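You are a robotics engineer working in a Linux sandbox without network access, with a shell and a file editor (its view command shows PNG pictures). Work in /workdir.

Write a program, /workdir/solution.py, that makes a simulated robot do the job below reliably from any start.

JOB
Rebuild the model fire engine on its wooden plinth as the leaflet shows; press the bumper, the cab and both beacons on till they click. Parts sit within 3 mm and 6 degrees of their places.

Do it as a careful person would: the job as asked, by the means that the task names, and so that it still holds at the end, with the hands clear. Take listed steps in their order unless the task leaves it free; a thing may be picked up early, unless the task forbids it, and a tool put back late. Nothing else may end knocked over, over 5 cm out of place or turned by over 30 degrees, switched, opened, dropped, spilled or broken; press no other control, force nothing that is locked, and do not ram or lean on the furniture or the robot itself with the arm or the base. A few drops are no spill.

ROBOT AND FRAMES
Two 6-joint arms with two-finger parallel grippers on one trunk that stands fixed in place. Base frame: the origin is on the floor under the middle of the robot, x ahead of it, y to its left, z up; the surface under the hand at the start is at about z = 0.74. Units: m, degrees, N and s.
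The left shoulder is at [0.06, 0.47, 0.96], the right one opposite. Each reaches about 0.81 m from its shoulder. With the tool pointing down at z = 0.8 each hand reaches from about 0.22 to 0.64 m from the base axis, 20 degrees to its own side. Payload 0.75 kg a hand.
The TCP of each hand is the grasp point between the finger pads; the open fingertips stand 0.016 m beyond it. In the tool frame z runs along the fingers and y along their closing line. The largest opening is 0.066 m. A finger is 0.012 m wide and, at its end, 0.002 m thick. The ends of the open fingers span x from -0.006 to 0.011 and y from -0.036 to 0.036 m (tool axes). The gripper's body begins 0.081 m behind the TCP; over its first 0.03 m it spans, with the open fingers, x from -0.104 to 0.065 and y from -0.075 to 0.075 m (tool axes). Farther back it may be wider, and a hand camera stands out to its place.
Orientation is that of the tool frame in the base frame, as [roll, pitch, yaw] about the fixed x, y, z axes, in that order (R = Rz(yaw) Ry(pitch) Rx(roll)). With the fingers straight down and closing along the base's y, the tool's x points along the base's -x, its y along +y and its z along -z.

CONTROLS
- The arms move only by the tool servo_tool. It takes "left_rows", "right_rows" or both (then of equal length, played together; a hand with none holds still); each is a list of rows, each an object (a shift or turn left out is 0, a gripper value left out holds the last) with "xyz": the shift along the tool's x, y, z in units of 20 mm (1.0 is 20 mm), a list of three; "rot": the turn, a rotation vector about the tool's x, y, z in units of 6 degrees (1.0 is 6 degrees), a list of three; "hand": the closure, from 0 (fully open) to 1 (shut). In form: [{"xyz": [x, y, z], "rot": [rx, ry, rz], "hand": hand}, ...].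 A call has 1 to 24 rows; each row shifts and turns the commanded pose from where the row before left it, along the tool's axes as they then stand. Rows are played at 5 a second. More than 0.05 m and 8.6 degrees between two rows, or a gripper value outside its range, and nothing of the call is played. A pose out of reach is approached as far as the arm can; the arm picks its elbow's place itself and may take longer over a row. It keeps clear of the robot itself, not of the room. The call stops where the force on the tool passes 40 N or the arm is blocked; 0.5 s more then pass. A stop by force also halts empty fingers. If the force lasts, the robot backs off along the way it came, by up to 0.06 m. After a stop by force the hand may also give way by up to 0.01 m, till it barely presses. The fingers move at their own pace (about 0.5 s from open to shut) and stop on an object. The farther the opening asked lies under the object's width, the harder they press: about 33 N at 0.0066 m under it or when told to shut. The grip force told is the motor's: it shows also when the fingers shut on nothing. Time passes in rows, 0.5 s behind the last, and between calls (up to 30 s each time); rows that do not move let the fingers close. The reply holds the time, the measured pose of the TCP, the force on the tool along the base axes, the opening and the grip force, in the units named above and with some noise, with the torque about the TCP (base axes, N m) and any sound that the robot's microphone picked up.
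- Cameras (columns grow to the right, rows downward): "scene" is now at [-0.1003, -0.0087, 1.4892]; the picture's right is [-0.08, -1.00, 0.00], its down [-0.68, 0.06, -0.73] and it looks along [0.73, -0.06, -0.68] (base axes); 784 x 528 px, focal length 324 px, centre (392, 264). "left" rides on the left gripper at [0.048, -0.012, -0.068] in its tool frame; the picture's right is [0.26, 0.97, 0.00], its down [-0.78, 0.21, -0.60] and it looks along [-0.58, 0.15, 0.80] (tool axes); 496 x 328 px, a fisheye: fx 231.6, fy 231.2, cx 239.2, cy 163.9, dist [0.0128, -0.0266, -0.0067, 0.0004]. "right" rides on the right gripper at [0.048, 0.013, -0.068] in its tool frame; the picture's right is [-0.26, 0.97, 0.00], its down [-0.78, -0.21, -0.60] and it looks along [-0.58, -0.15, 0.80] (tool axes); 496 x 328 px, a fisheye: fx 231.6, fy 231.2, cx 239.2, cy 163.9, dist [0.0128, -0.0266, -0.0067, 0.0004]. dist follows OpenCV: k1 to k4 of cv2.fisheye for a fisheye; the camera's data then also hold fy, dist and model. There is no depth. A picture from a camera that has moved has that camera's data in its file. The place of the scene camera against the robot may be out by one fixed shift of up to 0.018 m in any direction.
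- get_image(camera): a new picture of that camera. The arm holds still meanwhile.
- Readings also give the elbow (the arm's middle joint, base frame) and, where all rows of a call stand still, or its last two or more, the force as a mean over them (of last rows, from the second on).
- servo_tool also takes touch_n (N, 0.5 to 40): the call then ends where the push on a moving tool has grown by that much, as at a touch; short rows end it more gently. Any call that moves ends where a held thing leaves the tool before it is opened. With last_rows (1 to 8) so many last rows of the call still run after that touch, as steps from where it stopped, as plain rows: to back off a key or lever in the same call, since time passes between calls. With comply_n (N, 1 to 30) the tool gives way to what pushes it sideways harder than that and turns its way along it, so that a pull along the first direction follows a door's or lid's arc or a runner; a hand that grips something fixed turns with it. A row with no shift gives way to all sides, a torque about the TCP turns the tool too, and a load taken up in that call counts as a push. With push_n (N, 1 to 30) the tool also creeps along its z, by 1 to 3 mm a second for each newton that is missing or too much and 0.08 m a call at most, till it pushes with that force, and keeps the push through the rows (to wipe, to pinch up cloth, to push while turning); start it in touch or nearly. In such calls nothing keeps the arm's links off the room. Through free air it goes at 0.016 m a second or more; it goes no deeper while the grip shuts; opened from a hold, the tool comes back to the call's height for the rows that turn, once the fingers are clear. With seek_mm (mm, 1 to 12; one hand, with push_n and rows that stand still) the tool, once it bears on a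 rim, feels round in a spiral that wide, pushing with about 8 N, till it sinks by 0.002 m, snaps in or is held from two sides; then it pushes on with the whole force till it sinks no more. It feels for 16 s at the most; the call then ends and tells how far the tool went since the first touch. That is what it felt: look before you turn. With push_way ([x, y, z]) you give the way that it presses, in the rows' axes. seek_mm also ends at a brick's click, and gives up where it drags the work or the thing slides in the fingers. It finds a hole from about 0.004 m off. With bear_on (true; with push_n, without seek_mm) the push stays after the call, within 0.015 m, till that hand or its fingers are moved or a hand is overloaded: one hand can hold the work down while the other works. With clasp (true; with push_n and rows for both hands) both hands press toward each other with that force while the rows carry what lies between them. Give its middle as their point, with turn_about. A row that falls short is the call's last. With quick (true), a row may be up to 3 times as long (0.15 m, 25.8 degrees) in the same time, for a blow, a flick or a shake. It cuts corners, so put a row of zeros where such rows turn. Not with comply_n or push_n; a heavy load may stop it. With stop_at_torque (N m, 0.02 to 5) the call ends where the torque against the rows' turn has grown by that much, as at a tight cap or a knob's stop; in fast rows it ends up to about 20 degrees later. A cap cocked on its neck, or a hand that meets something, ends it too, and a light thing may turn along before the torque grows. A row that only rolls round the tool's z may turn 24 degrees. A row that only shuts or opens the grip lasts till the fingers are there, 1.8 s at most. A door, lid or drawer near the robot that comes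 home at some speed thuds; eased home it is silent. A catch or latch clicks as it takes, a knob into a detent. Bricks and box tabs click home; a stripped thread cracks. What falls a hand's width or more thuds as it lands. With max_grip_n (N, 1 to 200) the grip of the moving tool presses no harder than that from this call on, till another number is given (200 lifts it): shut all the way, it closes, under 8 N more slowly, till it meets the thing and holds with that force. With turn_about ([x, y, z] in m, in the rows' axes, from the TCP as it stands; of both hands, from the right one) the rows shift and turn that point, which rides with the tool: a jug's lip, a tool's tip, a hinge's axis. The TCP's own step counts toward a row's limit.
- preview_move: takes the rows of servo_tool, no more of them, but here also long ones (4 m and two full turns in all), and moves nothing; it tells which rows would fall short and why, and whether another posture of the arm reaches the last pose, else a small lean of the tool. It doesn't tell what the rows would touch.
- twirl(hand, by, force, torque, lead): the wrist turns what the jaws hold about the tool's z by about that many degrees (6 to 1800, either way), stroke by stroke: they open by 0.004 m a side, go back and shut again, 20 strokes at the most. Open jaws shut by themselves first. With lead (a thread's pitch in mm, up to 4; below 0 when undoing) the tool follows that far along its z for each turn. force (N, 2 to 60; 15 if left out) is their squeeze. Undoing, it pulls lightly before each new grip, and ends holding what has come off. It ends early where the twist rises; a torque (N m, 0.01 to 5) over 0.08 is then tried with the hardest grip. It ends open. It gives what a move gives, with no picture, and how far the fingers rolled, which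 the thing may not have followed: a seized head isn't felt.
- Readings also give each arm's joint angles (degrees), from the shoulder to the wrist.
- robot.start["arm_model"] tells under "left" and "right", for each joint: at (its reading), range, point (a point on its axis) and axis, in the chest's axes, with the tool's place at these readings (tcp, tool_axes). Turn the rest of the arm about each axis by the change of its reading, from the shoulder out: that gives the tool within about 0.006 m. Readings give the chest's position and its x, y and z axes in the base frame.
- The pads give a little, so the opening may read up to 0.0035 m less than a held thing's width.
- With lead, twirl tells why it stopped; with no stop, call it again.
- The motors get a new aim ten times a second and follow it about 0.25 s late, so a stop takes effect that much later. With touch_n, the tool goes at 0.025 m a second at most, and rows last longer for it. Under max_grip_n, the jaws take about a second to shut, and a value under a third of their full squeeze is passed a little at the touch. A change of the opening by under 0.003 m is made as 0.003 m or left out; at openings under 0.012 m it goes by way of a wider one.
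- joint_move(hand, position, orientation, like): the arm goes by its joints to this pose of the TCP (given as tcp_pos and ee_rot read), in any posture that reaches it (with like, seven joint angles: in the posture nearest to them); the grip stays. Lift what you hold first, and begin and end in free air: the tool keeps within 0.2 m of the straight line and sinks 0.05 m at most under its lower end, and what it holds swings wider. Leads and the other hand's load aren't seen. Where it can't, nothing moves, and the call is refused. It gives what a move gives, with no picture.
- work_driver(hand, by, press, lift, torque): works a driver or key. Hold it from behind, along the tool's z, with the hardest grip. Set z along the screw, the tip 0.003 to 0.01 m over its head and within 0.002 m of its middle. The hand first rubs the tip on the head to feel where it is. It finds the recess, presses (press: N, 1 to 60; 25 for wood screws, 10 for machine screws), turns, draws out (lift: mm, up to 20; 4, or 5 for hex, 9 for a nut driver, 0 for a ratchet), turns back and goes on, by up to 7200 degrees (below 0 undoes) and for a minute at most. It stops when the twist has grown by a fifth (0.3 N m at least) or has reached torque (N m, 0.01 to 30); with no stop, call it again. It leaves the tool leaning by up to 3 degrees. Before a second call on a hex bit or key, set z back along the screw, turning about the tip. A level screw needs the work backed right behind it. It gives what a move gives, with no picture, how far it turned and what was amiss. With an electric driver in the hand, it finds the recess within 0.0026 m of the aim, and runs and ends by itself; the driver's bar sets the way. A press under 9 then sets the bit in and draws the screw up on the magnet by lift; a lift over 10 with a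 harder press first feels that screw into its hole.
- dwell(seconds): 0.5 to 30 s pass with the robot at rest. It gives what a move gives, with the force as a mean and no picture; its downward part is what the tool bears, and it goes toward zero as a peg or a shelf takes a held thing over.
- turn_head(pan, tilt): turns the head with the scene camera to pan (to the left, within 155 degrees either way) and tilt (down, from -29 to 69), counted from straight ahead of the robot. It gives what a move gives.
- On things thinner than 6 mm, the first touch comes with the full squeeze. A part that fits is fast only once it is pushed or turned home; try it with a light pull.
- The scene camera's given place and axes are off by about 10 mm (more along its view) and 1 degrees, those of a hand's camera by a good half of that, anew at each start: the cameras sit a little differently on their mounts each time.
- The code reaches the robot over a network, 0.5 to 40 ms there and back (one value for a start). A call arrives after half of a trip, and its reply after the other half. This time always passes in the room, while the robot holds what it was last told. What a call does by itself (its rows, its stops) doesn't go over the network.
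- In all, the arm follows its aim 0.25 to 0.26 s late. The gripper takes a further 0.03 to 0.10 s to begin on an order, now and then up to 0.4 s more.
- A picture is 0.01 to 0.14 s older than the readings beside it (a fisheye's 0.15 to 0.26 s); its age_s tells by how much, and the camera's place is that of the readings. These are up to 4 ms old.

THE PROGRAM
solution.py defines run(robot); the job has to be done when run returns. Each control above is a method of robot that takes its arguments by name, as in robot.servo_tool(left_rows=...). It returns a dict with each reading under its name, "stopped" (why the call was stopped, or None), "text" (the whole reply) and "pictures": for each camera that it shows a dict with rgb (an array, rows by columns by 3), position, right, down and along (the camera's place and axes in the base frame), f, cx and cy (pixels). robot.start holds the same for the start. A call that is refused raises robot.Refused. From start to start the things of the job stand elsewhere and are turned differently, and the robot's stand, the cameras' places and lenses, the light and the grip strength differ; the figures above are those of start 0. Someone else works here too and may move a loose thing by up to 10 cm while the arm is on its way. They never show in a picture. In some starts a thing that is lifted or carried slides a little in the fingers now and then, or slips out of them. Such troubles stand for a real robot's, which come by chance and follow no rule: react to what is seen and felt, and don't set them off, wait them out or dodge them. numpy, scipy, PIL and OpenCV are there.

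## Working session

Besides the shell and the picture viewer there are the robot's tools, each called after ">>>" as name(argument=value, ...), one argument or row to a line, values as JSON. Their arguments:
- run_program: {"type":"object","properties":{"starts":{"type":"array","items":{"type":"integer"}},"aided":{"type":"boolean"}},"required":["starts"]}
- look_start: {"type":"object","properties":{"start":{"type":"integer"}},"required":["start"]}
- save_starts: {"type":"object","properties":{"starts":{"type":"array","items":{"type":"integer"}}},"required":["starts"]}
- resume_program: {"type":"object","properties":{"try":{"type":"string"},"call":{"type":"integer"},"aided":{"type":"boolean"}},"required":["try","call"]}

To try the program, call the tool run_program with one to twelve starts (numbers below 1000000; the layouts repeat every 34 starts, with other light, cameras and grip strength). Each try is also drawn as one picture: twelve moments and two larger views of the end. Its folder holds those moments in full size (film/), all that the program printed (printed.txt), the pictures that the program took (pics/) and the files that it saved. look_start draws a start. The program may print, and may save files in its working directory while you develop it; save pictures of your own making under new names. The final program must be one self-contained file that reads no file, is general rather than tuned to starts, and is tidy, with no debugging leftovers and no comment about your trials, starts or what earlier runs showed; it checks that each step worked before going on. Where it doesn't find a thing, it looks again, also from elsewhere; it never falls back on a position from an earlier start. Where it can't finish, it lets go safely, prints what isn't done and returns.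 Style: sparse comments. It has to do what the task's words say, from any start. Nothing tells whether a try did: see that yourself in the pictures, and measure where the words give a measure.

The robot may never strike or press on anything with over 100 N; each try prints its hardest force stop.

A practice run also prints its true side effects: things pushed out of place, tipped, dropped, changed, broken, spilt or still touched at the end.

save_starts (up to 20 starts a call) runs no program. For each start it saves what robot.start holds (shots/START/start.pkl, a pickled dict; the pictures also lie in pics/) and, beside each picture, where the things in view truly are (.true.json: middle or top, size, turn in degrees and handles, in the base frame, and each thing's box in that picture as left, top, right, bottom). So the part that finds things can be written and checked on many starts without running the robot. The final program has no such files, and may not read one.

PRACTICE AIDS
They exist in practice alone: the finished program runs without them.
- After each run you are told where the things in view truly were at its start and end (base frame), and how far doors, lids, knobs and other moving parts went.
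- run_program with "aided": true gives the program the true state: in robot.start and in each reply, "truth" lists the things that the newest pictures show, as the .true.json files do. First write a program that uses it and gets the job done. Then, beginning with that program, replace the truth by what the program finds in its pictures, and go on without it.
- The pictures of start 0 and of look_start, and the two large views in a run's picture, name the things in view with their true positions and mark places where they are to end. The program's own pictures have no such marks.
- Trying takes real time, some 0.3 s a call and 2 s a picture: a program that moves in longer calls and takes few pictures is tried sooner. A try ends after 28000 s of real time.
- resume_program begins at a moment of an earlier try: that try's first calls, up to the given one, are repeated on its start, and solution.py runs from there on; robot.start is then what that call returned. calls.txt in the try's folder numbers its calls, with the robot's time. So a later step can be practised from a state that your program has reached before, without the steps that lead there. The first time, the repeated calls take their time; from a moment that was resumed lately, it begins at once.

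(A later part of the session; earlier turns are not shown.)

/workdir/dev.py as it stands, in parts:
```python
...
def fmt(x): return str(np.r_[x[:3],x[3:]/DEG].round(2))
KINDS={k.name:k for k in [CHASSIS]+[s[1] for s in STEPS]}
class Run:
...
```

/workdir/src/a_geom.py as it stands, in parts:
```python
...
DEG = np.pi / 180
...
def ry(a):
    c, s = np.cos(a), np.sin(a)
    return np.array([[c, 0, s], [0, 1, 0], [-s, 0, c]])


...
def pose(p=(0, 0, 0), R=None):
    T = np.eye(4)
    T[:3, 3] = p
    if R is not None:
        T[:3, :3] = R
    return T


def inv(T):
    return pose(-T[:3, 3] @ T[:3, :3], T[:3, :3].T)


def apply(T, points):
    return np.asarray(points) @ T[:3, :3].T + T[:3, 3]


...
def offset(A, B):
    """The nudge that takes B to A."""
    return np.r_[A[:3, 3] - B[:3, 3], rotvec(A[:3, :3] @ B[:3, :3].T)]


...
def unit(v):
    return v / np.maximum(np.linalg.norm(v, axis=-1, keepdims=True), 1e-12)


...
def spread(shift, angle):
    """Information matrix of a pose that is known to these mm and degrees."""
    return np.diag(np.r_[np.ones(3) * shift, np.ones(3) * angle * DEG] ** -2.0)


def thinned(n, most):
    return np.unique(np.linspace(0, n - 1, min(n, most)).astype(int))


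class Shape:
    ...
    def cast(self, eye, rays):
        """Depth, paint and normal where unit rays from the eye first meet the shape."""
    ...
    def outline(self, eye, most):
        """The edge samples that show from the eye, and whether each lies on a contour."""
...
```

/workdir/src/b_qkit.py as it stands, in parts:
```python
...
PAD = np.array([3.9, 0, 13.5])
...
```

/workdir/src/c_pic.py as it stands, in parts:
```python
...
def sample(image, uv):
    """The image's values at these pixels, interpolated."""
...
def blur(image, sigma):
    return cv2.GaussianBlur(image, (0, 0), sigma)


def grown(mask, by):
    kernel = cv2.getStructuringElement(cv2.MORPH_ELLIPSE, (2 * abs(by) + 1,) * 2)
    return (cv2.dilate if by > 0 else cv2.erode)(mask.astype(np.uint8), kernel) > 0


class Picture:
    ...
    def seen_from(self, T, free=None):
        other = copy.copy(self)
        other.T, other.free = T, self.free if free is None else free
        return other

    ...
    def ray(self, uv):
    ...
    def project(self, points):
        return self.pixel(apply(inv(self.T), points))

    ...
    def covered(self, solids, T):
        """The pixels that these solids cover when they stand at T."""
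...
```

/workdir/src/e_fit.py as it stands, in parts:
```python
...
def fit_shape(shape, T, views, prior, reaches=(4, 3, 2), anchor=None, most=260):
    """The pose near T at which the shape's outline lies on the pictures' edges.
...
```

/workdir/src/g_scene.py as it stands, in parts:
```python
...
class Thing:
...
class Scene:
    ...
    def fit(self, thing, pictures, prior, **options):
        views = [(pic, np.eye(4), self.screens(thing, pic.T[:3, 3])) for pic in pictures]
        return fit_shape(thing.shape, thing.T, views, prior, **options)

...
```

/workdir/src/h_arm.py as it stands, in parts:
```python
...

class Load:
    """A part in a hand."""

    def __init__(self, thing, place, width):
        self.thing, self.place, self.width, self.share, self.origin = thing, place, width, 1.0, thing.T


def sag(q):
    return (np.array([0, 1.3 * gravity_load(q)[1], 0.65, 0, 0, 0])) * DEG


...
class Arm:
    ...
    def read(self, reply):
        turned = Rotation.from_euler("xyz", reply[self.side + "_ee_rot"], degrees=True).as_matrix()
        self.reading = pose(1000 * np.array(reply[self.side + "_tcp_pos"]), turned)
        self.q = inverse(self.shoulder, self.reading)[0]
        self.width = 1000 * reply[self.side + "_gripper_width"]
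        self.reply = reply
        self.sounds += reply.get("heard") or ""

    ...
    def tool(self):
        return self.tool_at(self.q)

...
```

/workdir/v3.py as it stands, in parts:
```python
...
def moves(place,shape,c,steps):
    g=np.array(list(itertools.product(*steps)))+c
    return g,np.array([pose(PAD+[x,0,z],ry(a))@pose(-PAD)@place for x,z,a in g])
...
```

```bash
cd /workdir && cat src/g_scene.py src/k_look.py && cat n.sh && cat dev.py | head -70
```

```text
# What is known of the table

PLAUSIBLE = 0.8


class Thing:
    def __init__(self, shape, T, kind=None):
        self.shape, self.T, self.kind = shape, T, kind
        self.pictures, self.merit, self.lead = [], 2.0, 1.0

    @property
    def centre(self):
        return apply(self.T, self.shape.middle)


class Scene:
    def __init__(self):
        self.board = Thing(Shape([block(MAT, *BOARD, (TABLE, 0))], 2), pose())
        self.things, self.midline, self.floor = [self.board], 0.0, TABLE

    def gap(self, shape, T, skip=(), within=12.0):
        """How far the shape at T is from the table and all on it, told up to 'within'."""
        best = min(apply(T, shape.corners)[:, 2].min() - self.floor, within)
        centre = apply(T, shape.middle)
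        for thing in self.things:
            if thing not in skip and np.linalg.norm(thing.centre - centre) < thing.shape.radius + shape.radius + best:
                best = min(best, gap_between(shape, T, thing.shape, thing.T, within))
        return best

    def hand_gap(self, tool, opening, skip=(), within=12.0):
        fingers = min(self.gap(FINGER, T, skip, within) for T in finger_poses(tool, opening))
        return min(fingers, self.gap(BODY, tool, skip, within + 4) - 4)

    def blocks(self, eye, target):
        """Whether anything but what lies at the target stands in the line of sight."""
        end = target + 12 * unit(eye - target)
        return any(thing.shape.hides(apply(inv(thing.T), eye), apply(inv(thing.T), [end]))[0]
                   for thing in self.things[1:] if np.linalg.norm(thing.centre - target) > 5)

    def screens(self, thing, eye):
        """The things that may stand between the eye and this one."""
        sight, out = thing.centre - eye, []
        for other in self.things[1:]:
            t = np.clip((other.centre - eye) @ sight / (sight @ sight), 0, 1)
            if other is not thing and np.linalg.norm(eye + t * sight - other.centre) < other.shape.radius + thing.shape.radius:
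                out.append((other.shape, other.T))
        return out

    def fit(self, thing, pictures, prior, **options):
        views = [(pic, np.eye(4), self.screens(thing, pic.T[:3, 3])) for pic in pictures]
        return fit_shape(thing.shape, thing.T, views, prior, **options)

    def unexplained(self, pic, skip=()):
        """The picture without the things that are known."""
        free = pic.free
        for thing in self.things[1:]:
            if thing not in skip:
                free = free & ~grown(pic.covered(thing.shape.solids, thing.T), 4 if thing.kind else 9)
        return pic.seen_from(pic.T, free)

    def likeness(self, thing, pic):
        """How well a picture bears out that the thing lies where it is thought to."""
        (score,), (area,) = colour_score(thing.shape, [thing.T], [self.unexplained(pic, [thing])])
        return score / max(area, 1) + self.fit(thing, [pic], spread(0.01, 0.01), reaches=(2,))[2]

    def unseen(self, pictures, weights):
        """Where to look next: at what lies unexplained, else at the table that has been seen least."""
        cells, evidence, seen = plan_view([self.unexplained(pic) for pic in pictures])
        need = weights(cells[..., :2]) * (np.maximum(1 - seen / 0.4, 0) + 60 * (evidence > 0.25) * (seen < 2.5))
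        for thing in self.things[1:]:
            need *= thing.shape.distance(apply(inv(thing.T), cells.reshape(-1, 3)), 9).reshape(need.shape) > 8
        need = blur(need, 30 / CELL)
        return cells.reshape(-1, 3)[need.argmax()]

    def weigh(self, kind, peaks, views):
        """A loose part fitted from each of these poses, and from those that it is easily taken for."""
        pictures, fits = [view.whole for view in views], []
        starts = [climb(kind.shape, resting(kind.shape, T), views) for T in peaks]
        starts += [T @ mistake for T in [T for T in starts if T[2, 2] > 0.9][:1] for mistake in kind.mistakes]
        for T in starts:
            fit = Thing(kind.shape, None, kind)
            for reaches in ((5, 3), (3, 2)):
                fit.T = resting(kind.shape, T)
                T, _, fit.share = self.fit(fit, pictures, rest_prior(fit, 3, 8), reaches=reaches)
            (fit.score,), (fit.area,) = colour_score(kind.shape, [T], views)
            fit.T, fit.pictures, fit.red = T, pictures, red_match(kind.shape, T, views)
            fits.append(fit)
        return fits

    def explain(self, kinds, cells, views):
        """The best fit of each kind that may be what lies on these cells."""
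        centre, size, _ = cv2.minAreaRect(cells[:, :2].astype(np.float32))
        views = best_views(views, cells[thinned(len(cells), 50)], 4 + (max(size) > 150) * 2)
        hues = sum(np.maximum(evidence_at(pic, cells[:, None], np.arange(ANY)), 0).sum(0) for pic in views)
        peaks = {}
        for kind in kinds:
            length = kind.shape.size.max()
            if 0.3 * max(size) < length < 2.2 * max(size) + 10 and hues[kind.paints].max() > 0.5 * hues.max():
                peaks[kind] = search(kind, views, np.array(centre), min(8 + abs(max(size) - length) / 2, 60))
        least = max([0.62 * found[0][0] for found in peaks.values()] + [10])
        fits = [self.weigh(kind, [T for k, (score, T) in enumerate(found) if score > least and (k < 4 or T[2, 2] > 0.9)], views)
                for kind, found in peaks.items()]
        return [champion(some, max(fit.area for fit in sum(fits, []))) for some in fits if some]

    def detect(self, kinds, pictures):
        """Finds parts of these kinds among what lies unexplained in the pictures, and adds them."""
        kinds, found, known = list(Counter(kinds).elements()), [], {}
        views = [self.unexplained(pic) for pic in pictures]
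        while kinds and views:
            patches = blobs(views)
            worth, fits = np.zeros((len(patches), len(kinds))), {}
            for i, cells in enumerate(patches):
                key = (*np.rint(cells.mean(0) / 2), len(cells) // 8)
                if key not in known:
                    known[key] = self.explain(set(kinds), cells, views)
                for fit, (j, kind) in itertools.product(known[key], enumerate(kinds)):
                    if fit.kind is kind and fit.merit > PLAUSIBLE:
                        worth[i, j], fits[i, j] = (fit.merit - 0.6) * fit.score ** 0.15, fit
            chosen = [fits[pair] for pair in zip(*linear_sum_assignment(-worth)) if pair in fits]
            if not chosen:
                break
            bar = min(max(fit.merit for fit in chosen) - 0.15, 1.25)
            for fit in sorted(chosen, key=lambda fit: -fit.score):
                if fit.merit >= bar and all(gap_between(fit.shape, fit.T, other.shape, other.T, 1) > -2 for other in found):
                    self.things.append(fit)
                    found.append(fit)
                    kinds.remove(fit.kind)
                    for view in views:
                        view.free = view.free & ~grown(view.covered(fit.shape.solids, fit.T), 4)
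                elif fit.merit >= bar:
                    fit.merit = 0
        return found


def champion(fits, area):
    """The best of a part's fits. Its lead tells by how much it beats those in other poses."""
    for fit in fits:
        fit.merit = fit.score / max(area, 1) + fit.share - 0.07 * (fit.T[2, 2] < 0.7) - 0.03 * (fit.T[2, 2] < -0.7)
    best = max(fits, key=lambda fit: fit.merit + 0.6 * fit.red)
    best.lead = min((best.merit - fit.merit + 0.6 * (best.red - fit.red) for fit in fits if fit.kind.differ(fit.T, best.T)), default=1)
    return best


def resting(shape, T):
    """The pose in which a thing with T's lower face lies there: flat, or across the board's edge."""
    down = np.argmax(np.abs(T[2, :3]))
    normal = T[:3, down] * np.sign(T[2, down])
    R = turn(unit(np.cross(normal, UP)) * np.arccos(min(normal[2], 1))) @ T[:3, :3]
    centre = apply(T, shape.middle)
    beyond = np.abs(centre[:2]) - BOARD
    tips = [np.eye(3)]
    if -1 < beyond.max() < shape.radius:
        away = unit(np.maximum(beyond, 0) if beyond.min() > 0 else np.eye(2)[beyond.argmax()]) * np.sign(centre[:2])
        tips = [turn(np.cross(UP, [*away, 0]) * a * DEG) for a in range(30)]
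    points = (shape.probes - shape.middle) @ np.swapaxes(np.array(tips) @ R, 1, 2)
    out = (np.abs(points[..., :2] + centre[:2]) - BOARD).max(2)
    heights = (np.clip(-8 * out, TABLE, 0) - points[..., 2]).max(1)
    k = np.argmin(heights + 0.002 * np.arange(len(tips)))
    return pose([*centre[:2], heights[k]], tips[k] @ R) @ pose(-shape.middle)


def rest_prior(thing, shift, angle):
    """How a thing at rest can be off: freely along the table, hardly at all in height and tilt."""
    beyond = (np.abs(thing.centre[:2]) - BOARD).max()
    if np.abs(thing.T[2, :3]).max() < 0.9998 or abs(beyond) < 4:
        return spread(np.array([shift, shift, 1.0]), np.array([2.5, 2.5, angle]))
    return spread(np.array([shift, shift, 0.1]), np.array([0.1, 0.1, angle]))


def gap_between(a, A, b, B, within):
    relative = inv(B) @ A
    return min(b.distance(apply(relative, a.probes), within).min(), a.distance(apply(inv(relative), b.probes), within).min())


def find_board(pic):
    """The board's pose in the base frame, roughly, from the head's picture."""
    step, top = 4.0, 748.0
    x, y = np.meshgrid(np.arange(-100, 1000, step), np.arange(-800, 800, step))
    bright = blur(pic.rgb, 1.0).sum(2) > 1.5 * np.median(pic.rgb.sum(2)[pic.green]) if pic.green.any() else pic.green
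    merit = np.where(pic.green, 1, np.where(bright, -0.7, 0)).astype(np.float32) * pic.free
    found = []
    for yaw in np.arange(-20, 20.1, 0.5) * DEG:
        cells = sample(merit, pic.project(np.stack([x, y, np.full_like(x, top)], 2) @ rz(yaw).T))
        cover = cv2.blur(cells, tuple(int(n) for n in 2 * BOARD / step), borderType=cv2.BORDER_CONSTANT)
        best = cover > cover.max() - 0.002
        found.append((cover.max(), pose(rz(yaw) @ [x[best].mean(), y[best].mean(), top], rz(yaw))))
    cover, T = max(found, key=lambda pair: pair[0])
    return T if cover > 0.35 else None


def fit_board(pic, T):
    """Refines the board's pose by its outline, allowing for the play of the head camera's mount."""
    lever = np.eye(6)
    lever[:3, 3:] = np.cross(np.eye(3), T[:3, 3] - pic.T[:3, 3]).T
    doubt = lever @ np.linalg.inv(spread(12, 1.2)) @ lever.T + np.linalg.inv(spread(np.array([40, 40, 0.1]), np.array([0.01, 0.01, 5])))
    return fit_shape(Scene().board.shape, T, [(pic, np.eye(4), [])], np.linalg.inv(doubt), (10, 7, 5, 3, 2, 2), most=500)[0]


def find_easel(pic):
    """The pose of the leaflet's stand, by its print."""
    grey = np.log(pic.rgb.sum(2) + 30)
    printed = np.minimum(blur(np.abs(blur(grey, 0.6) - blur(grey, 2)), 2) / 0.025, 1)
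    v, u = (a.ravel() for a in np.meshgrid(np.linspace(-0.09, 1.09, 14), np.linspace(-1.14, 1.14, 20)))
    weights = np.where((np.abs(u) < 1) & (np.abs(v - 0.5) < 0.5), 1, np.where(v > 0, -2, -0.5))
    sheet = np.c_[v * SHEET[0], u * SHEET[1], v * SHEET[2]]
    feet = np.array(list(itertools.product(np.arange(170, 420, 6), np.arange(-250, 250, 6), [TABLE])))
    found = []
    for yaw in np.arange(-24, 25, 3) * DEG:
        scores = sample(printed, pic.project(sheet @ rz(yaw).T + feet[:, None])) @ weights
        found.append((scores.max(), pose(feet[scores.argmax()], rz(yaw))))
    return max(found, key=lambda pair: pair[0])[1]


# Looking round

# Views of the left half of the table: the spot looked at, the distance, the heading and the tilt.
SURVEY = [(-120, 370, 215, 0, 10), (40, 400, 215, 20, 15), (250, 400, 230, 0, 42), (270, 270, 240, -20, 45),
          (130, 300, 200, -30, 25), (90, 90, 260, -45, 25), (-60, 10, 230, -70, 35), (-110, 170, 200, -100, 10),
          (20, 210, 200, -60, 15), (-20, 300, 190, -40, 30)]
TALLEST = 62.0


class Bench:
    """The two arms and what they have seen."""

    def __init__(self, robot):
        self.robot, self.scene = robot, Scene()
        self.arms = [Arm(robot, side, pose(), self.scene) for side in ("left", "right")]

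    def get_bearings(self):
        """Takes the arms out of the head's view, and finds the board and what stands round it."""
        for arm in self.arms:
            arm.jump(inverse(arm.shoulder, raised(arm.reading, max(1000 - arm.reading[2, 3], 5)))[0])
            count = int(np.linalg.norm(offset(forward(arm.shoulder, arm.home), arm.reading)[:3]) / 30) + 2
            arm.parked = arm.play(np.linspace(arm.q, arm.home, count) - sag(arm.home))
        for pan, tilt in ((-4, 52), (10, 45), (-20, 45), (0, 62)):
            self.robot.turn_head(pan=pan, tilt=tilt)
            self.robot.dwell(seconds=0.5)
            self.overview = Picture(self.robot.get_image(camera="scene")["pictures"]["scene"])
            board = find_board(self.overview)
            if board is not None:
                break
        else:
            raise Trouble("the work board isn't in sight")
        for arm in self.arms:
            arm.cal = Calibration(arm.shoulder, arm.mount, inv(board))
        self.overview.T = inv(fit_board(self.overview, board)) @ self.overview.told
        self.easel, self.scene.midline = Thing(EASEL, find_easel(self.overview)), inv(board)[1, 3]
        self.scene.things += [self.easel, Thing(WALL, pose()), Thing(FOOT, inv(board))]

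    def park(self, but=None):
        for arm in self.arms:
            if arm is not but and not arm.parked:
                arm.travel(arm.tool_at(arm.home))
                arm.parked = True

    def survey(self):
        """Pictures of the whole table. They also tell how each arm truly stands and where its fingers are."""
        everything, self.scene.floor = [], TALLEST
        for arm in self.arms:
            self.park(but=arm)
            arm.grip(OPEN)
            pictures = []
            for x, y, distance, heading, tilt in SURVEY:
                _, tool = arm.vantage(np.array([x, arm.outward * y, 0]), distance, lambda headings, tilts: (
                    wrap(headings - arm.outward * heading * DEG) / 0.5) ** 2 + ((tilts - tilt * DEG) / 0.2) ** 2)
                if tool is not None:
                    arm.travel(tool)
                    pictures.append(arm.look())
            if arm.cal.sightings < 3:
                raise Trouble("the %s camera can't make out the board" % arm.side)
            arm.grip(20)
            arm.fit_fingers(pictures[-4:] + [arm.look()])
            arm.grip(OPEN)
            pictures = [pic for pic in pictures if pic.sure or pic.sightings >= 3]
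            for pic in pictures:
                arm.mask_fingers(pic)
            arm.appraise(*pictures)
            everything += pictures
        self.scene.floor = TABLE
        prior = spread(np.array([15, 15, 0.1]), np.array([0.1, 0.1, 4]))
        self.easel.T = self.scene.fit(self.easel, everything + [self.overview], prior, reaches=(9, 7, 5, 3, 2))[0]
        return everything

    def view(self, target, distance, tilt, earlier=(), floor=TABLE):
        """A new picture of the target, from another side than the earlier ones; None if no hand gets there."""
        def wish(headings, tilts):
            sight = np.c_[np.cos(headings) * np.sin(tilts), np.sin(headings) * np.sin(tilts), -np.cos(tilts)]
            return ((tilts - tilt * DEG) / 0.35) ** 2 + sum(
                4 * np.exp(4 * (sight @ unit(target - pic.T[:3, 3]) - 1)) for pic in earlier)

        self.scene.floor = floor
        try:
            ways = [(*arm.vantage(target, distance, wish), arm) for arm in self.arms]
            _, tool, arm = min(ways, key=lambda way: way[0] + way[2].parked + 5 * bool(way[2].load))
            if tool is None:
                return None
            self.park(but=arm)
            arm.travel(tool)
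        finally:
            self.scene.floor = TABLE
        return arm.appraise(arm.look())

    def find(self, kinds, pictures, near=None):
        """Looks round till a part of each of these kinds is made out beyond doubt, and gives those found."""
        found, looked, pictures = [], [], list(pictures)

        def weights(xy):
            weight = np.where((xy[..., 0] < 340) & (np.abs(xy[..., 1]) < 480), 1.0, 0.1)
            if near is not None:
                weight = weight * (0.02 + np.exp(-((xy - near[:2]) ** 2).sum(-1) / 140 ** 2))
            for spot in looked:
                weight = weight * (1 - 0.9 * np.exp(-((xy - spot[:2]) ** 2).sum(-1) / 50 ** 2))
            return weight

        def close_ups(thing):
            return [pic for pic in pictures if np.linalg.norm(pic.T[:3, 3] - thing.centre) < 200
                    and pic.shows(pic.project(thing.centre)) and pic.T[:3, 2] @ unit(thing.centre - pic.T[:3, 3]) > 0.95]

        for turns_left in range(24, -1, -1):
            found += self.scene.detect(Counter(kinds) - Counter(thing.kind for thing in found), pictures)
            doubtful = [thing for thing in found if (thing.merit < 1.2 or thing.lead < 0.15) and len(close_ups(thing)) < 3]
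            note("find", len(pictures), len(found), "of", len(kinds), [(t.kind.name, t.centre.round(), round(t.merit, 2), round(t.lead, 2)) for t in doubtful])
            if not turns_left or len(found) == len(kinds) and not doubtful:
                break
            views = [self.view(thing.centre, max(135, thing.shape.radius + 70), 38, close_ups(thing))
                     for thing in sorted(doubtful, key=lambda thing: thing.centre[1])]
            if len(found) < len(kinds):
                target = self.scene.unseen(pictures, weights)
                earlier = [pic for pic in pictures if pic.shows(pic.project(target))][-2:]
                views.append(self.view(target, 200, 15, earlier, TALLEST))
                looked.append(target)
                note("   looked at", target)
            elif not any(views):
                break
            pictures += filter(None, views)
            for thing in doubtful:
                found.remove(thing)
                self.scene.things.remove(thing)
        return found
#!/bin/bash
# n.sh RUN from-pattern to-pattern [exclude]
awk -v a="$2" -v b="$3" '$0~a{f=1} f&&$0~b&&!($0~a){exit} f' runs/$1/notes.txt | grep -vE "${4:-CKPT}" | cut -c1-${W:-165}
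import os
os.environ['OPENBLAS_NUM_THREADS']='1'
import glob,pickle,sys,time,json
from util import montage,lastrun,loadlog
def note(*a): pass
for f in sorted(glob.glob('/workdir/src/[a-w]_*.py')): exec(compile(open(f).read(),f,'exec'))
np.set_printoptions(suppress=True,linewidth=200,precision=2)
SHO={'left':np.array([60,470,960.]),'right':np.array([60,-470,960.])}
def readpose(r,h): return pose(1000*np.array(r[h+'_tcp_pos']),Rotation.from_euler('xyz',r[h+'_ee_rot'],degrees=True).as_matrix())
def fmt(x): return str(np.r_[x[:3],x[3:]/DEG].round(2))
KINDS={k.name:k for k in [CHASSIS]+[s[1] for s in STEPS]}
class Run:
    def __init__(s,d):
        s.d=d if os.path.isdir(d) else '/workdir/runs/'+d; D=pickle.load(open(s.d+'/log.pkl','rb')); s.log,s.extra=D['log'],D['extra']; s.shots={x['n']:x for x in D['shots']}
        s.data={p['n']:(c,p) for _,_,r in s.log for c,p in (r.get('pictures') or {}).items()}
        s.files=sorted((f for f in glob.glob(s.d+'/pics/*.png') if '/000_' not in f),key=lambda f:int(os.path.basename(f).split('_')[0]))
    def pic(s,n,mask=True):
        c,p=s.data[n]; pic=Picture(dict(p,rgb=cv2.imread(s.files[n-1])[:,:,::-1].copy())); pic.n=n
        if n in s.shots:
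            x=s.shots[n]; pic.T=x['T']; pic.opening=x['opening']; pic.side=c
            pic.mount=[y for y in s.shots.values() if y['side']==c][-1]['mount']
            if mask:
                a=Arm.__new__(Arm); a.mount=pic.mount; a.finger_margin=3; a.mask_fingers(pic)
        return pic
    def show(s,n,sc=2,only=None):
        from mfit import wire
        pic=s.pic(n,False); x=s.shots.get(n); im=cv2.resize((255*np.clip(pic.rgb/255*1.15,0,1)**.7).astype(np.uint8),None,fx=sc,fy=sc,interpolation=cv2.INTER_CUBIC)
        if not x or only==(): return im
        tool=pic.T@inv(pic.mount)
        for F in finger_poses(tool,x['opening']): im=wire(pic,FINGERTIP,F,sc,im=im,col=(255,0,255)) if np.linalg.det(F)>0 else wire(pic,Shape([(0,FINGER.solids[0][1]*[1,-1,1])]),F@np.diag([1,-1,1,1]),sc,im=im,col=(255,0,255))
        pic=s.pic(n)
        for k,T in x['things']:
            if x['load'] and k==x['load'][0] or only and k not in only: continue
            if apply(inv(pic.T),T[:3,3])[2]>-50: im=wire(pic,KINDS[k].shape,T,sc,im=im)
        if x['load']: im=wire(pic,KINDS[x['load'][0]].shape,tool@x['load'][1],sc,im=im,col=(255,255,0))
        return im
```

```bash
cd /workdir && cat src/a_geom.py | grep -n "^def \|^class \|    def " && cat > src/e_load.py <<'EOF'


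def texture(pic):
    """At each pixel, the run of the edge there and the slope of the brightness."""
    g = np.log(blur(pic.rgb, 0.8) + 20)
    gx, gy = (cv2.Sobel(g, cv2.CV_32F, *d, scale=1 / 8) for d in ((1, 0), (0, 1)))
    xx, yy, xy = (gx * gx).sum(2), (gy * gy).sum(2), (gx * gy).sum(2)
    norm = xx + yy + 0.03 ** 2
    slopes = [d.sum(2) * np.sqrt(norm / 3) for d in (gx, gy)]
    return np.dstack([xx - yy, 2 * xy, *slopes]) * (pic.free / norm)[..., None]


class Load:
    """A part in a hand, and how it looked when it was gripped. Its pictures are seen from the tool's frame."""

    def __init__(self, thing, place, width, pic):
        self.thing, self.place, self.width, self.origin = thing, place, width, thing.T
        marks, cover = texture(pic), pic.covered(thing.shape.solids, place)
        marks[~grown(cover, -2), 2:] = 0
        chosen = grown(cover, 1) & (np.linalg.norm(marks[..., :2], axis=2) > 0.25)
        some, camera = thinned(chosen.sum(), 400), inv(place) @ pic.T
        eye, rays = camera[:3, 3], pic.ray(pic.pixels[chosen][some]) @ camera[:3, :3].T
        depths, rim = thing.shape.cast(eye, rays)[0], thing.shape.outline(eye, 400)[0][:, :3] - eye
        depths = np.where(np.isfinite(depths), depths, np.linalg.norm(rim[(rays @ unit(rim).T).argmax(1)], axis=1))
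        self.points, self.marks = eye + rays * depths[:, None], marks[chosen][some]

    def follow(self, pic, down):
        """Finds the part anew; it may have slid, most likely down, or swung between the pads."""
        image, shape, start = texture(pic), self.thing.shape, self.place
        down = unit(down * [1, 0, 1])
        steps = np.array([[down[2], 0, -down[0], 0], [*down, 0], [0, 0, 0, min(1 / shape.radius, 4 * DEG)]])

        def rate(moves):
            places = np.array([pose(PAD + move[:3], ry(move[3])) for move in moves @ steps]) @ pose(-PAD) @ start
            uv = pic.project(self.points @ np.swapaxes(places[:, :3, :3], 1, 2) + places[:, None, :3, 3])
            match = (sample(image, uv) * self.marks).sum((1, 2)) / max((self.marks ** 2).sum(), 1)
            costs = np.abs(moves) @ COSTS + 0.006 * np.maximum(-moves[:, 1], 0)
            return places, match - costs - 0.03 * np.minimum(np.abs(moves).max(1), 1)

        coarse = np.array(list(itertools.product(range(-4, 5), range(-8, 13), range(-7, 8))), float)
        near = np.array(list(itertools.product(np.arange(-3, 4) / 4, repeat=3)))
        merits, fits = rate(coarse)[1], []
        for _ in range(5):
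            centre = coarse[merits.argmax()]
            merits[np.abs(coarse - centre).max(1) < 2] = -np.inf
            places, fine = rate(centre + near)
            place, _, share = fit_shape(shape, places[fine.argmax()], [(pic, np.eye(4), [])], spread(0.15, 0.3), (2,))
            fits.append((fine.max() + WEIGHT * share, places[fine.argmax()], (centre + near)[fine.argmax()], share, fine.max()))
        self.debug = max(fits, key=lambda fit: fit[0])
        self.place = self.debug[1]


COSTS = np.array([0.03, 0.006, 0.01]); WEIGHT = 0.4
EOF
python3 - <<'EOF'
import re
s=open('/workdir/src/h_arm.py').read()
a=s.index('class Load:'); b=s.index('def sag(q)')
open('/workdir/src/h_arm.py','w').write(s[:a]+s[b:])
EOF
cat > v4.py <<'EOF'
from dev import *
import dev
NAMES={'bumper':'front bumper','panel':'headlight panel','siren':'siren','bell':'brass bell','interior':'cab interior','cab':'fire engine cab','beacon':'amber beacon','cradle':'boom cradle','cover':'engine cover','ladder':'yellow ladder','locker':'tool locker','turret':'boom turret','main boom':'main boom','basket boom':'basket boom','basket':'rescue basket'}
def truth(r,n,kind,near):
    rep=next(d for _,_,d in r.log if any(p['n']==n for p in (d.get('pictures') or {}).values()))
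    ts=[t for t in rep.get('truth') or [] if t['name'].startswith(NAMES[kind])]
    if not ts: return None,0
    return min(((apply(r.extra['W'],np.array(t['centre'])*1000)-near,t.get('tilt',0)) for t in ts),key=lambda p:np.linalg.norm(p[0]))
if __name__=='__main__':
  for a in [a for a in sys.argv[1:] if '=' in a]: exec(a,vars(dev))
  E=[]
  for d in [a for a in sys.argv[1:] if '=' not in a]:
    r=Run(d)
    for n in sorted(r.shots):
        x=r.shots[n]
        if x['load'] and not r.shots[n-1]['load']:
            kind=KINDS[x['load'][0]]; ref=r.pic(n-1); load=Load(Thing(kind.shape,None,kind),x['load'][1],0,ref.seen_from(ref.mount))
            t0,_=truth(r,n-1,kind.name,apply(ref.T@inv(ref.mount)@load.place,kind.shape.middle))
            for k in list(itertools.takewhile(lambda k:k in r.shots and r.shots[k]['load'],range(n,n+6))):
                pic=r.pic(k); tool=pic.T@inv(pic.mount); tt=time.time(); load.follow(pic.seen_from(pic.mount),-tool[2,:3]); tt=time.time()-tt
                T=tool@load.place; t,tilt=truth(r,k,kind.name,apply(T,kind.shape.middle))
                if t is None or t0 is None: continue
                e=t[2]-t0[2]; et=tilt-np.arccos(min(1,T[2,2]))/DEG; E.append((e,et)); m=load.debug
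                if abs(e)>1.3 or abs(et)>3.5 or np.abs(m[2]).max()>1.2: print('%-7s %-11s %3d move %s match %.2f share %.2f  err z %.1f tilt %.1f'%(d[9:],kind.name,k,m[2],m[4],m[3],e,et))
  E=np.array(E); print(len(E),np.sqrt((E**2).mean(0)),np.median(np.abs(E),0),tt)
EOF
python3 v4.py 017_start{6,10,18,25}
```

```text
23:def rx(a):
28:def ry(a):
33:def rz(a):
38:def pose(p=(0, 0, 0), R=None):
46:def inv(T):
50:def apply(T, points):
54:def turn(v):
58:def rotvec(R):
66:def nudge(T, x):
71:def offset(A, B):
76:def raised(T, dz):
80:def unit(v):
84:def wrap(a):
88:def spread(shift, angle):
93:def thinned(n, most):
97:class Shape:
100:    def __init__(self, solids, step=1.0):
127:    def sample_edges(self, edges, step):
143:    def paint_at(self, points):
150:    def distance(self, points, within):
164:    def cast(self, eye, rays):
181:    def hides(self, eye, points):
186:    def aspect(self, eye, count):
203:    def outline(self, eye, most):
6       beacon       67 move [ 0.   -0.5  -1.25] match 0.53 share 0.47  err z -116.7 tilt -4.8
6       beacon       68 move [0. 0. 0.] match 0.50 share 0.39  err z -99.5 tilt -5.1
6       beacon       69 move [ 0.   -0.75 -1.25] match 0.46 share 0.50  err z -101.4 tilt -10.2
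6       beacon       74 move [ 0.   -0.25  1.25] match 0.47 share 0.80  err z -0.8 tilt -3.4
6       beacon       75 move [0. 0. 0.] match 0.48 share 0.73  err z -0.7 tilt -3.9
6       ladder       97 move [0. 0. 0.] match 0.67 share 0.68  err z -0.7 tilt 4.4
6       ladder       98 move [0. 0. 0.] match 0.65 share 0.67  err z -0.3 tilt 4.0
6       turret      110 move [0. 0. 0.] match 0.57 share 0.59  err z -1.5 tilt -0.4
10      siren        65 move [-0.25  2.   -1.25] match 0.55 share 0.35  err z -0.7 tilt -5.3
10      siren        66 move [0. 0. 0.] match 0.64 share 0.31  err z -0.9 tilt -5.0
10      bell         72 move [0. 0. 0.] match 0.47 share 0.59  err z -0.7 tilt 3.7
10      bell         73 move [0. 0. 0.] match 0.39 share 0.46  err z -1.2 tilt 3.7
10      cab          84 move [0.   3.25 0.  ] match 0.14 share 0.33  err z 3.6 tilt 4.6
10      cab          85 move [0. 0. 0.] match 0.20 share 0.36  err z 3.9 tilt 3.9
10      beacon       90 move [ 0.   -0.5  -1.25] match 0.45 share 0.73  err z -0.9 tilt -3.7
10      beacon       91 move [0. 0. 0.] match 0.46 share 0.64  err z -0.7 tilt -5.0
10      beacon       96 move [0.   0.25 1.25] match 0.44 share 0.75  err z -115.9 tilt -4.9
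10      beacon       97 move [0. 0. 0.] match 0.48 share 0.75  err z -100.6 tilt -5.0
10      cover       107 move [ 0.    2.   -0.25] match 0.18 share 0.77  err z 0.2 tilt -0.5
10      locker      125 move [0.  7.5 0. ] match 0.35 share 0.72  err z 0.5 tilt 0.8
10      locker      127 move [ 0.75 -3.5   0.  ] match 0.35 share 0.68  err z 0.6 tilt 0.7
10      turret      152 move [ 0.    2.5  -0.75] match 0.58 share 0.60  err z -1.0 tilt -0.9
10      basket boom 218 move [ 0.   -0.5   5.25] match 0.64 share 0.60  err z -0.6 tilt -1.5
10      basket boom 243 move [ 0.    0.   -4.25] match 0.71 share 0.71  err z 0.1 tilt -0.3
10      basket boom 244 move [0.   0.   4.25] match 0.72 share 0.73  err z 0.8 tilt 0.5
18      bumper       36 move [0. 0. 0.] match 0.83 share 0.61  err z -1.3 tilt -0.1
18      beacon       74 move [-0.25 -0.25 -1.25] match 0.65 share 0.62  err z -115.5 tilt -4.7
18      beacon       75 move [0. 0. 0.] match 0.72 share 0.51  err z -99.3 tilt -5.1
18      beacon       76 move [0.  0.  0.5] match 0.66 share 0.49  err z -100.8 tilt -3.1
18      beacon       81 move [ 0.   -1.25  1.25] match 0.43 share 0.71  err z -1.8 tilt -3.6
18      beacon       82 move [0. 0. 0.] match 0.50 share 0.71  err z -1.7 tilt -4.2
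18      cradle       98 move [0.   2.25 0.  ] match 0.62 share 0.72  err z 2.7 tilt -0.3
18      cradle       99 move [0. 0. 0.] match 0.67 share 0.69  err z 2.4 tilt -0.4
18      main boom   124 move [ 0.   -0.75  4.25] match 0.43 share 0.70  err z -1.9 tilt 0.3
18      main boom   125 move [0. 0. 0.] match 0.50 share 0.67  err z -1.4 tilt -0.5
18      main boom   127 move [0. 0. 0.] match 0.48 share 0.65  err z -1.5 tilt -0.5
18      main boom   139 move [0. 0. 0.] match 0.64 share 0.33  err z 0.4 tilt 89.6
18      main boom   140 move [0. 0. 0.] match 0.67 share 0.38  err z 0.1 tilt 89.8
25      panel        36 move [0.25 2.25 0.  ] match 0.47 share 0.43  err z -0.3 tilt 0.4
25      panel        42 move [ 0.    0.25 -1.25] match 0.20 share 0.54  err z 0.2 tilt -3.0
25      siren        47 move [ 0.    2.25 -2.75] match 0.25 share 0.57  err z 2.2 tilt -10.5
25      siren        48 move [0. 0. 0.] match 0.27 share 0.71  err z 1.9 tilt -9.2
25      bell         58 move [0. 0. 0.] match 0.43 share 0.37  err z -1.4 tilt 1.7
25      bell         62 move [ 0.    1.25 -3.75] match 0.27 share 0.38  err z -0.4 tilt -6.0
25      bell         63 move [0. 0. 0.] match 0.32 share 0.40  err z -0.5 tilt -5.0
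25      beacon       92 move [0.   1.25 2.  ] match 0.41 share 0.65  err z 1.2 tilt -4.9
25      beacon       93 move [0. 0. 0.] match 0.47 share 0.62  err z 1.4 tilt -5.0
25      beacon       98 move [0. 0. 0.] match 0.89 share 0.52  err z -118.7 tilt -0.4
25      beacon       99 move [0. 0. 0.] match 0.88 share 0.57  err z -101.0 tilt -0.0
25      ladder      116 move [0. 0. 0.] match 0.72 share 0.69  err z -1.6 tilt -0.7
25      turret      128 move [ 0.   4.  -0.5] match 0.63 share 0.69  err z -1.1 tilt 0.2
25      main boom   145 move [ 0.25 -0.5   4.5 ] match 0.57 share 0.69  err z -1.3 tilt 0.0
199 [24.06  9.24] [0.58 0.48] 0.2283468246459961
```

```bash
cd /workdir && cat t9.py && python3 t9.py 10:82 10:83 10:84 10:85 && W=150 ./n.sh 017_start10 'PLAN cab' 'PLAN left' 'settle|CKPT|press' | head -40
```

```text
from dev import *
ims=[]
for a in sys.argv[1:]:
    d,n=a.split(':')[:2]; raw=a.count(':')>1; r=Run(d if '_' in d else '017_start'+d); ims.append(r.show(int(n),1.6,only=() if raw else None))
cv2.imwrite('v/a.png',np.vstack([np.hstack(ims[i:i+2]+[0*ims[0]]*(2-len(ims[i:i+2]))) for i in range(0,len(ims),2)])[:,:,::-1])
[561] PLAN cab left cost 1.9 width 57.4 opening 66.0 [  7.09 416.73  30.2 ] -> [ 72.52 113.24  35.97] True [-0.36  0.12 -0.92]
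[564]    locate 81 -0.03 0.10 0.00 0.00 -0.01 0.00 share 0.64 TRUTH [ 0.  -0.8 -0. ] yaw 0 tilt 0/0
[564]    likeness 1.74
[571]    locate 82 -0.14 0.12 0.01 0.00 -0.01 0.13 share 0.67 TRUTH [ 0.2 -0.9 -0. ] yaw 0 tilt 0/0
[581]    gripped 57.2 22.4
[583]    held 83 0.03 0.05 -0.04 0.21 -0.01 -0.11 0.71
[584]    astray 0.80 0.09 0.63 -0.12 0.17 0.37 [0.7  0.14 0.57]
[587]    in hand 84 0.01 -0.01 -0.00 -0.00 -0.00 -0.09 share 0.15 width 57.2 TRUTH [-0.4 -2.5  0.3] yaw -0 tilt 5/0
[587]    watch chassis -0.52 -0.05 0.00 0.00 -0.00 -0.01 0.54
[607]    in hand 85 0.01 0.01 0.00 0.10 -0.03 -0.04 share 0.13 width 57.2 TRUTH [ 0.3 -2.5  0.6] yaw -0 tilt 4/0
[607]    watch chassis 0.05 -0.00 0.00 -0.00 -0.00 -0.03 0.56
[610]    down 7.8 [ 1.12 -0.95  8.75] [-0.15 -0.2   0.06] [1.0, -1.8, 2.9]
[611]    down 6.3 [ 0.02 -0.35  6.53] [-0.05 -0.1   0.02] [2.8, -3.5, 2.8]
[612]    down 4.8 [-0.2  -0.53  4.72] [-0.05 -0.01 -0.22] [-8.3, 6.8, 0.9]
[613]    down 3.3 [ 0.18 -0.43  4.42] [-0.04 -0.1  -0.28] [-9.9, 8.2, 3.0]
[614]    down 1.8 [ 0.46 -0.81  2.34] [-0.14 -0.2  -0.15] [5.3, -3.7, 6.2]
[615]    down 0.3 [ 0.55 -0.9   2.24] [-0.24 -0.2  -0.25] [-0.5, -0.3, 6.1]
[616]    down -1.2 [ 0.47 -0.8   2.04] [-0.24 -0.11 -0.19] [-10.6, 8.8, 5.0]
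[617]    down -2.7 [ 0.68 -0.87  1.66] [-0.44 -0.12 -0.1 ] [5.1, -2.5, 10.3]
[631]    SITS cab -0.07 -0.17 1.48 0.12 -0.23 0.31 [0.68, 0.7, 0.33, 0.26]
[631]    RESULT cab 86 True TRUTH [-0.1 -0.6  1. ] yaw -0 tilt 0/0
[650]    >> servo_tool None ['heard: snap']
```

View /workdir/v/a.png

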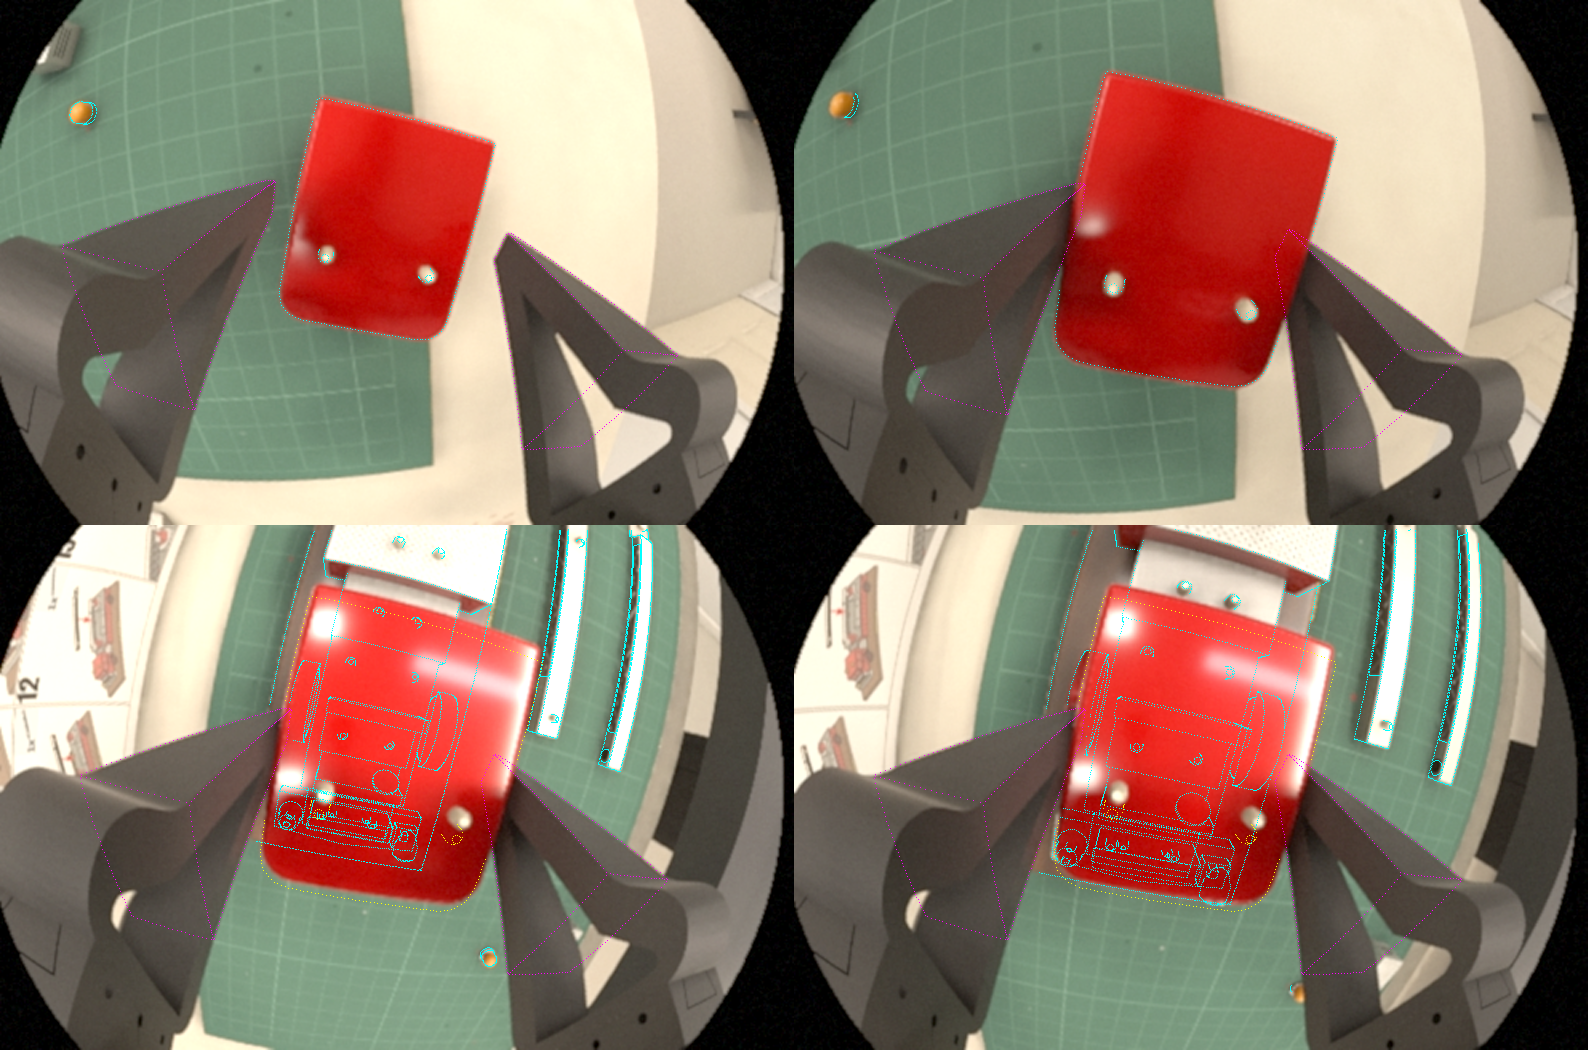

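```bash
cd /workdir && python3 - <<'EOF'
s=open('/workdir/src/e_load.py').read()
a=s.index('        def rate(moves):')
s=s[:a]+'''        def rate(moves, image):
            shifts = moves @ steps
            places = np.tile(np.eye(4), (len(moves), 1, 1))
            places[:, :3, :3] = Rotation.from_rotvec(shifts[:, 3:] * [0, 1, 0]).as_matrix()
            places[:, :3, 3] = PAD + shifts[:, :3]
            places = places @ pose(-PAD) @ start
            uv = pic.project(self.points @ np.swapaxes(places[:, :3, :3], 1, 2) + places[:, None, :3, 3])
            match = (sample(image, uv) * self.marks).sum((1, 2)) / max((self.marks ** 2).sum(), 1)
            costs = np.abs(moves) @ COSTS + 0.006 * np.maximum(-moves[:, 1], 0) + SWING * np.sqrt(np.abs(shifts[:, 3]) / DEG)
            return places, match, costs + 0.03 * np.minimum(np.abs(moves).max(1), 1)

        coarse = np.array(list(itertools.product(range(-4, 5), range(-8, 13), range(-7, 8))), float)
        near = np.array(list(itertools.product(np.arange(-3, 4) / 4, repeat=3)))
        _, match, costs = rate(coarse, blur(image, BLUR))
        merits, fits = match - 0.5 * costs, []
        for k in range(8):
            centre = coarse[merits.argmax()] * (k > 0)
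            merits[np.abs(coarse - centre).max(1) < 2] = -np.inf
            places, match, costs = rate(centre + near, image)
            i = (match - costs).argmax()
            place, _, share = fit_shape(shape, places[i], [(pic, np.eye(4), [])], spread(0.15, 0.3), (2,))
            fits.append((match[i] - costs[i] + WEIGHT * share, places[i], (centre + near)[i], share, match[i]))
        self.debug = max(fits, key=lambda fit: fit[0])
        self.place = self.debug[1]


COSTS = np.array([0.03, 0.006, 0.006]); WEIGHT = 0.4; SWING = 0.03; BLUR = 1.5
'''
open('/workdir/src/e_load.py','w').write(s)
EOF
sed -i 's/if t is None or t0 is None: continue/if t is None or t0 is None or abs(t[2])>30: continue/; s/abs(e)>1.3 or/abs(e)>1.8 or/' v4.py; python3 v4.py 017_start{6,10,18,25}
```

```text
6       ladder       97 move [0. 0. 0.] match 0.67 share 0.68  err z -0.7 tilt 4.4
6       ladder       98 move [0. 0. 0.] match 0.65 share 0.67  err z -0.3 tilt 4.0
10      siren        65 move [0.   2.25 0.  ] match 0.61 share 0.29  err z -0.4 tilt -0.3
10      bell         72 move [0. 0. 0.] match 0.47 share 0.59  err z -0.7 tilt 3.7
10      bell         73 move [0. 0. 0.] match 0.39 share 0.46  err z -1.2 tilt 3.7
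10      cab          84 move [0.   3.25 0.  ] match 0.19 share 0.33  err z 3.6 tilt 4.6
10      cab          85 move [0. 0. 0.] match 0.20 share 0.36  err z 3.9 tilt 3.9
10      beacon       90 move [ 0.25 -1.25  0.  ] match 0.50 share 0.77  err z -1.7 tilt 0.5
10      beacon       96 move [ 0.   -0.25  1.25] match 0.49 share 0.76  err z -116.4 tilt -4.9
10      beacon       97 move [0. 0. 0.] match 0.48 share 0.76  err z -101.1 tilt -5.0
10      cover       107 move [0.   2.25 0.  ] match 0.22 share 0.62  err z 0.4 tilt -0.2
10      locker      125 move [0.  7.5 0. ] match 0.43 share 0.72  err z 0.5 tilt 0.8
10      locker      127 move [ 0.75 -3.5   0.  ] match 0.45 share 0.68  err z 0.6 tilt 0.7
10      turret      152 move [0.  2.5 0. ] match 0.61 share 0.67  err z -1.1 tilt 0.5
10      basket boom 219 move [0. 0. 0.] match 0.68 share 0.64  err z 1.9 tilt 0.4
18      beacon       81 move [ 0.25 -3.25  0.  ] match 0.48 share 0.76  err z -3.9 tilt 0.6
18      beacon       82 move [0. 0. 0.] match 0.48 share 0.76  err z -3.7 tilt 0.8
18      cradle       98 move [0.   2.25 0.  ] match 0.66 share 0.72  err z 2.7 tilt -0.3
18      cradle       99 move [0. 0. 0.] match 0.67 share 0.69  err z 2.4 tilt -0.4
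18      main boom   124 move [ 0.   -0.75  4.25] match 0.52 share 0.70  err z -1.9 tilt 0.3
18      main boom   139 move [0. 0. 0.] match 0.64 share 0.33  err z 0.4 tilt 89.6
18      main boom   140 move [0. 0. 0.] match 0.67 share 0.38  err z 0.1 tilt 89.8
25      panel        36 move [0.25 2.25 0.  ] match 0.52 share 0.43  err z -0.3 tilt 0.4
25      bell         62 move [1.5  1.75 0.  ] match 0.29 share 0.33  err z 0.0 tilt 8.8
25      bell         63 move [0. 0. 0.] match 0.29 share 0.33  err z -0.1 tilt 9.8
25      beacon       92 move [-0.5   1.25  0.  ] match 0.46 share 0.75  err z 1.4 tilt 2.8
25      beacon       98 move [0. 0. 0.] match 0.89 share 0.52  err z -118.7 tilt -0.4
25      beacon       99 move [0. 0. 0.] match 0.88 share 0.57  err z -101.0 tilt -0.0
25      turret      128 move [0.   4.25 0.  ] match 0.69 share 0.71  err z -0.9 tilt 0.8
25      main boom   145 move [ 0.25 -0.5   4.5 ] match 0.65 share 0.69  err z -1.3 tilt 0.0
193 [15.81  9.25] [0.55 0.46] 0.21509575843811035
```

```bash
cd /workdir && cat > v5.py <<'EOF'
from dev import *
r=Run('017_start'+sys.argv[1]); n0,n=int(sys.argv[2]),int(sys.argv[3]); x=r.shots[n0+1]; kind=KINDS[x['load'][0]]; ref=r.pic(n0)
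load=Load(Thing(kind.shape,None,kind),x['load'][1],0,ref.seen_from(ref.mount)); pic=r.pic(n); tool=pic.T@inv(pic.mount); print('down',-tool[2,:3]); pic=pic.seen_from(pic.mount); image=texture(pic)
g=np.array(list(itertools.product(np.arange(-5,5.1,.5),np.arange(-4,6.1,.5),np.arange(-10,10.1,1))))
P=np.array([pose(PAD+[x,0,z],ry(a*DEG))@pose(-PAD)@load.place for x,z,a in g])
uv=pic.project(load.points@np.swapaxes(P[:,:3,:3],1,2)+P[:,None,:3,3]); m=(sample(image,uv)*load.marks).sum((1,2))/(load.marks**2).sum()
for k in range(6):
    i=m.argmax(); print(g[i],m[i].round(2),'share %.2f'%fit_shape(kind.shape,P[i],[(pic,np.eye(4),[])],spread(.15,.3),(2,))[2],'centre moves',(tool[:3,:3]@(apply(P[i],kind.shape.middle)-apply(load.place,kind.shape.middle))).round(1)); m[(np.abs(g-g[i])<=[1,1,2]).all(1)]=-1
for pr in (spread(np.array([2,.2,2]),np.array([.5,4,.5])),spread(2,4)):
    T,_,s=fit_shape(kind.shape,load.place,[(pic,np.eye(4),[])],pr,(10,7,5,3,2)); print(fmt(offset(T,load.place)),s)
EOF
python3 v5.py 10 83 84; python3 v5.py 18 97 98;  python3 v5.py 18 80 81
```

```text
down [-0.38 -0.    0.93]
[ 3.5  0.  -5. ] 0.28 share 0.31 centre moves [ 0.  -2.4  1.8]
[ 4.  0. -2.] 0.27 share 0.45 centre moves [ 0.  -3.4  1.7]
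[ 2.5  0.5 -8. ] 0.26 share 0.34 centre moves [ 0.  -1.2  1.2]
[ 2.5  1.5 -5. ] 0.26 share 0.65 centre moves [ 0. -2. -0.]
[ 5.  -2.5  2. ] 0.25 share 0.17 centre moves [ 0. -4.  4.]
[ 5.  -1.5 -1. ] 0.25 share 0.33 centre moves [ 0.  -3.9  3.3]
[ 0.56  0.01 -0.23  0.19 -3.87 -0.15] 0.7028244254078059
[ 0.58 -0.28 -0.23  0.55 -3.87 -0.49] 0.7333187453829262
down [-0.39  0.    0.92]
[-1.5  2.5 -2. ] 0.67 share 0.60 centre moves [-0.  -0.6 -2.9]
[-2.  4. -1.] 0.67 share 0.63 centre moves [-0.  -0.4 -4.5]
[-1.  1. -3.] 0.66 share 0.38 centre moves [-0.  -0.9 -1.3]
[-1.   2.5  1. ] 0.66 share 0.67 centre moves [-0.   0.2 -2.7]
[-2.5  5.5  0. ] 0.65 share 0.57 centre moves [-0.  -0.2 -6. ]
[-0.5  1.   0. ] 0.65 share 0.70 centre moves [-0.  -0.1 -1.1]
[-0.15 -0.    0.39  0.02 -0.07 -0.02] 0.6819377691198023
[-0.07 -0.32  0.37 -0.47  0.13 -0.64] 0.7263732029933855
down [-0.38  0.    0.92]
[ -0.5  -1.5 -10. ] 0.5 share 0.57 centre moves [-0.8  0.2  1.3]
[-0.5 -1.  -7. ] 0.49 share 0.68 centre moves [-0.7  0.2  0.8]
[ 1. -2.  7.] 0.49 share 0.72 centre moves [ 0.  -0.   2.2]
[0. 0. 0.] 0.49 share 0.43 centre moves [0. 0. 0.]
[ 1.5 -2.5 10. ] 0.49 share 0.43 centre moves [ 0.2 -0.1  2.8]
[ 0.5 -1.   3. ] 0.49 share 0.66 centre moves [ 0.  -0.   1.1]
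[ 0.32  0.    0.1   0.   -0.46 -0.  ] 0.728653155964596
[ 0.32  0.04  0.11  0.06 -0.4  -0.12] 0.7350753154796794
```

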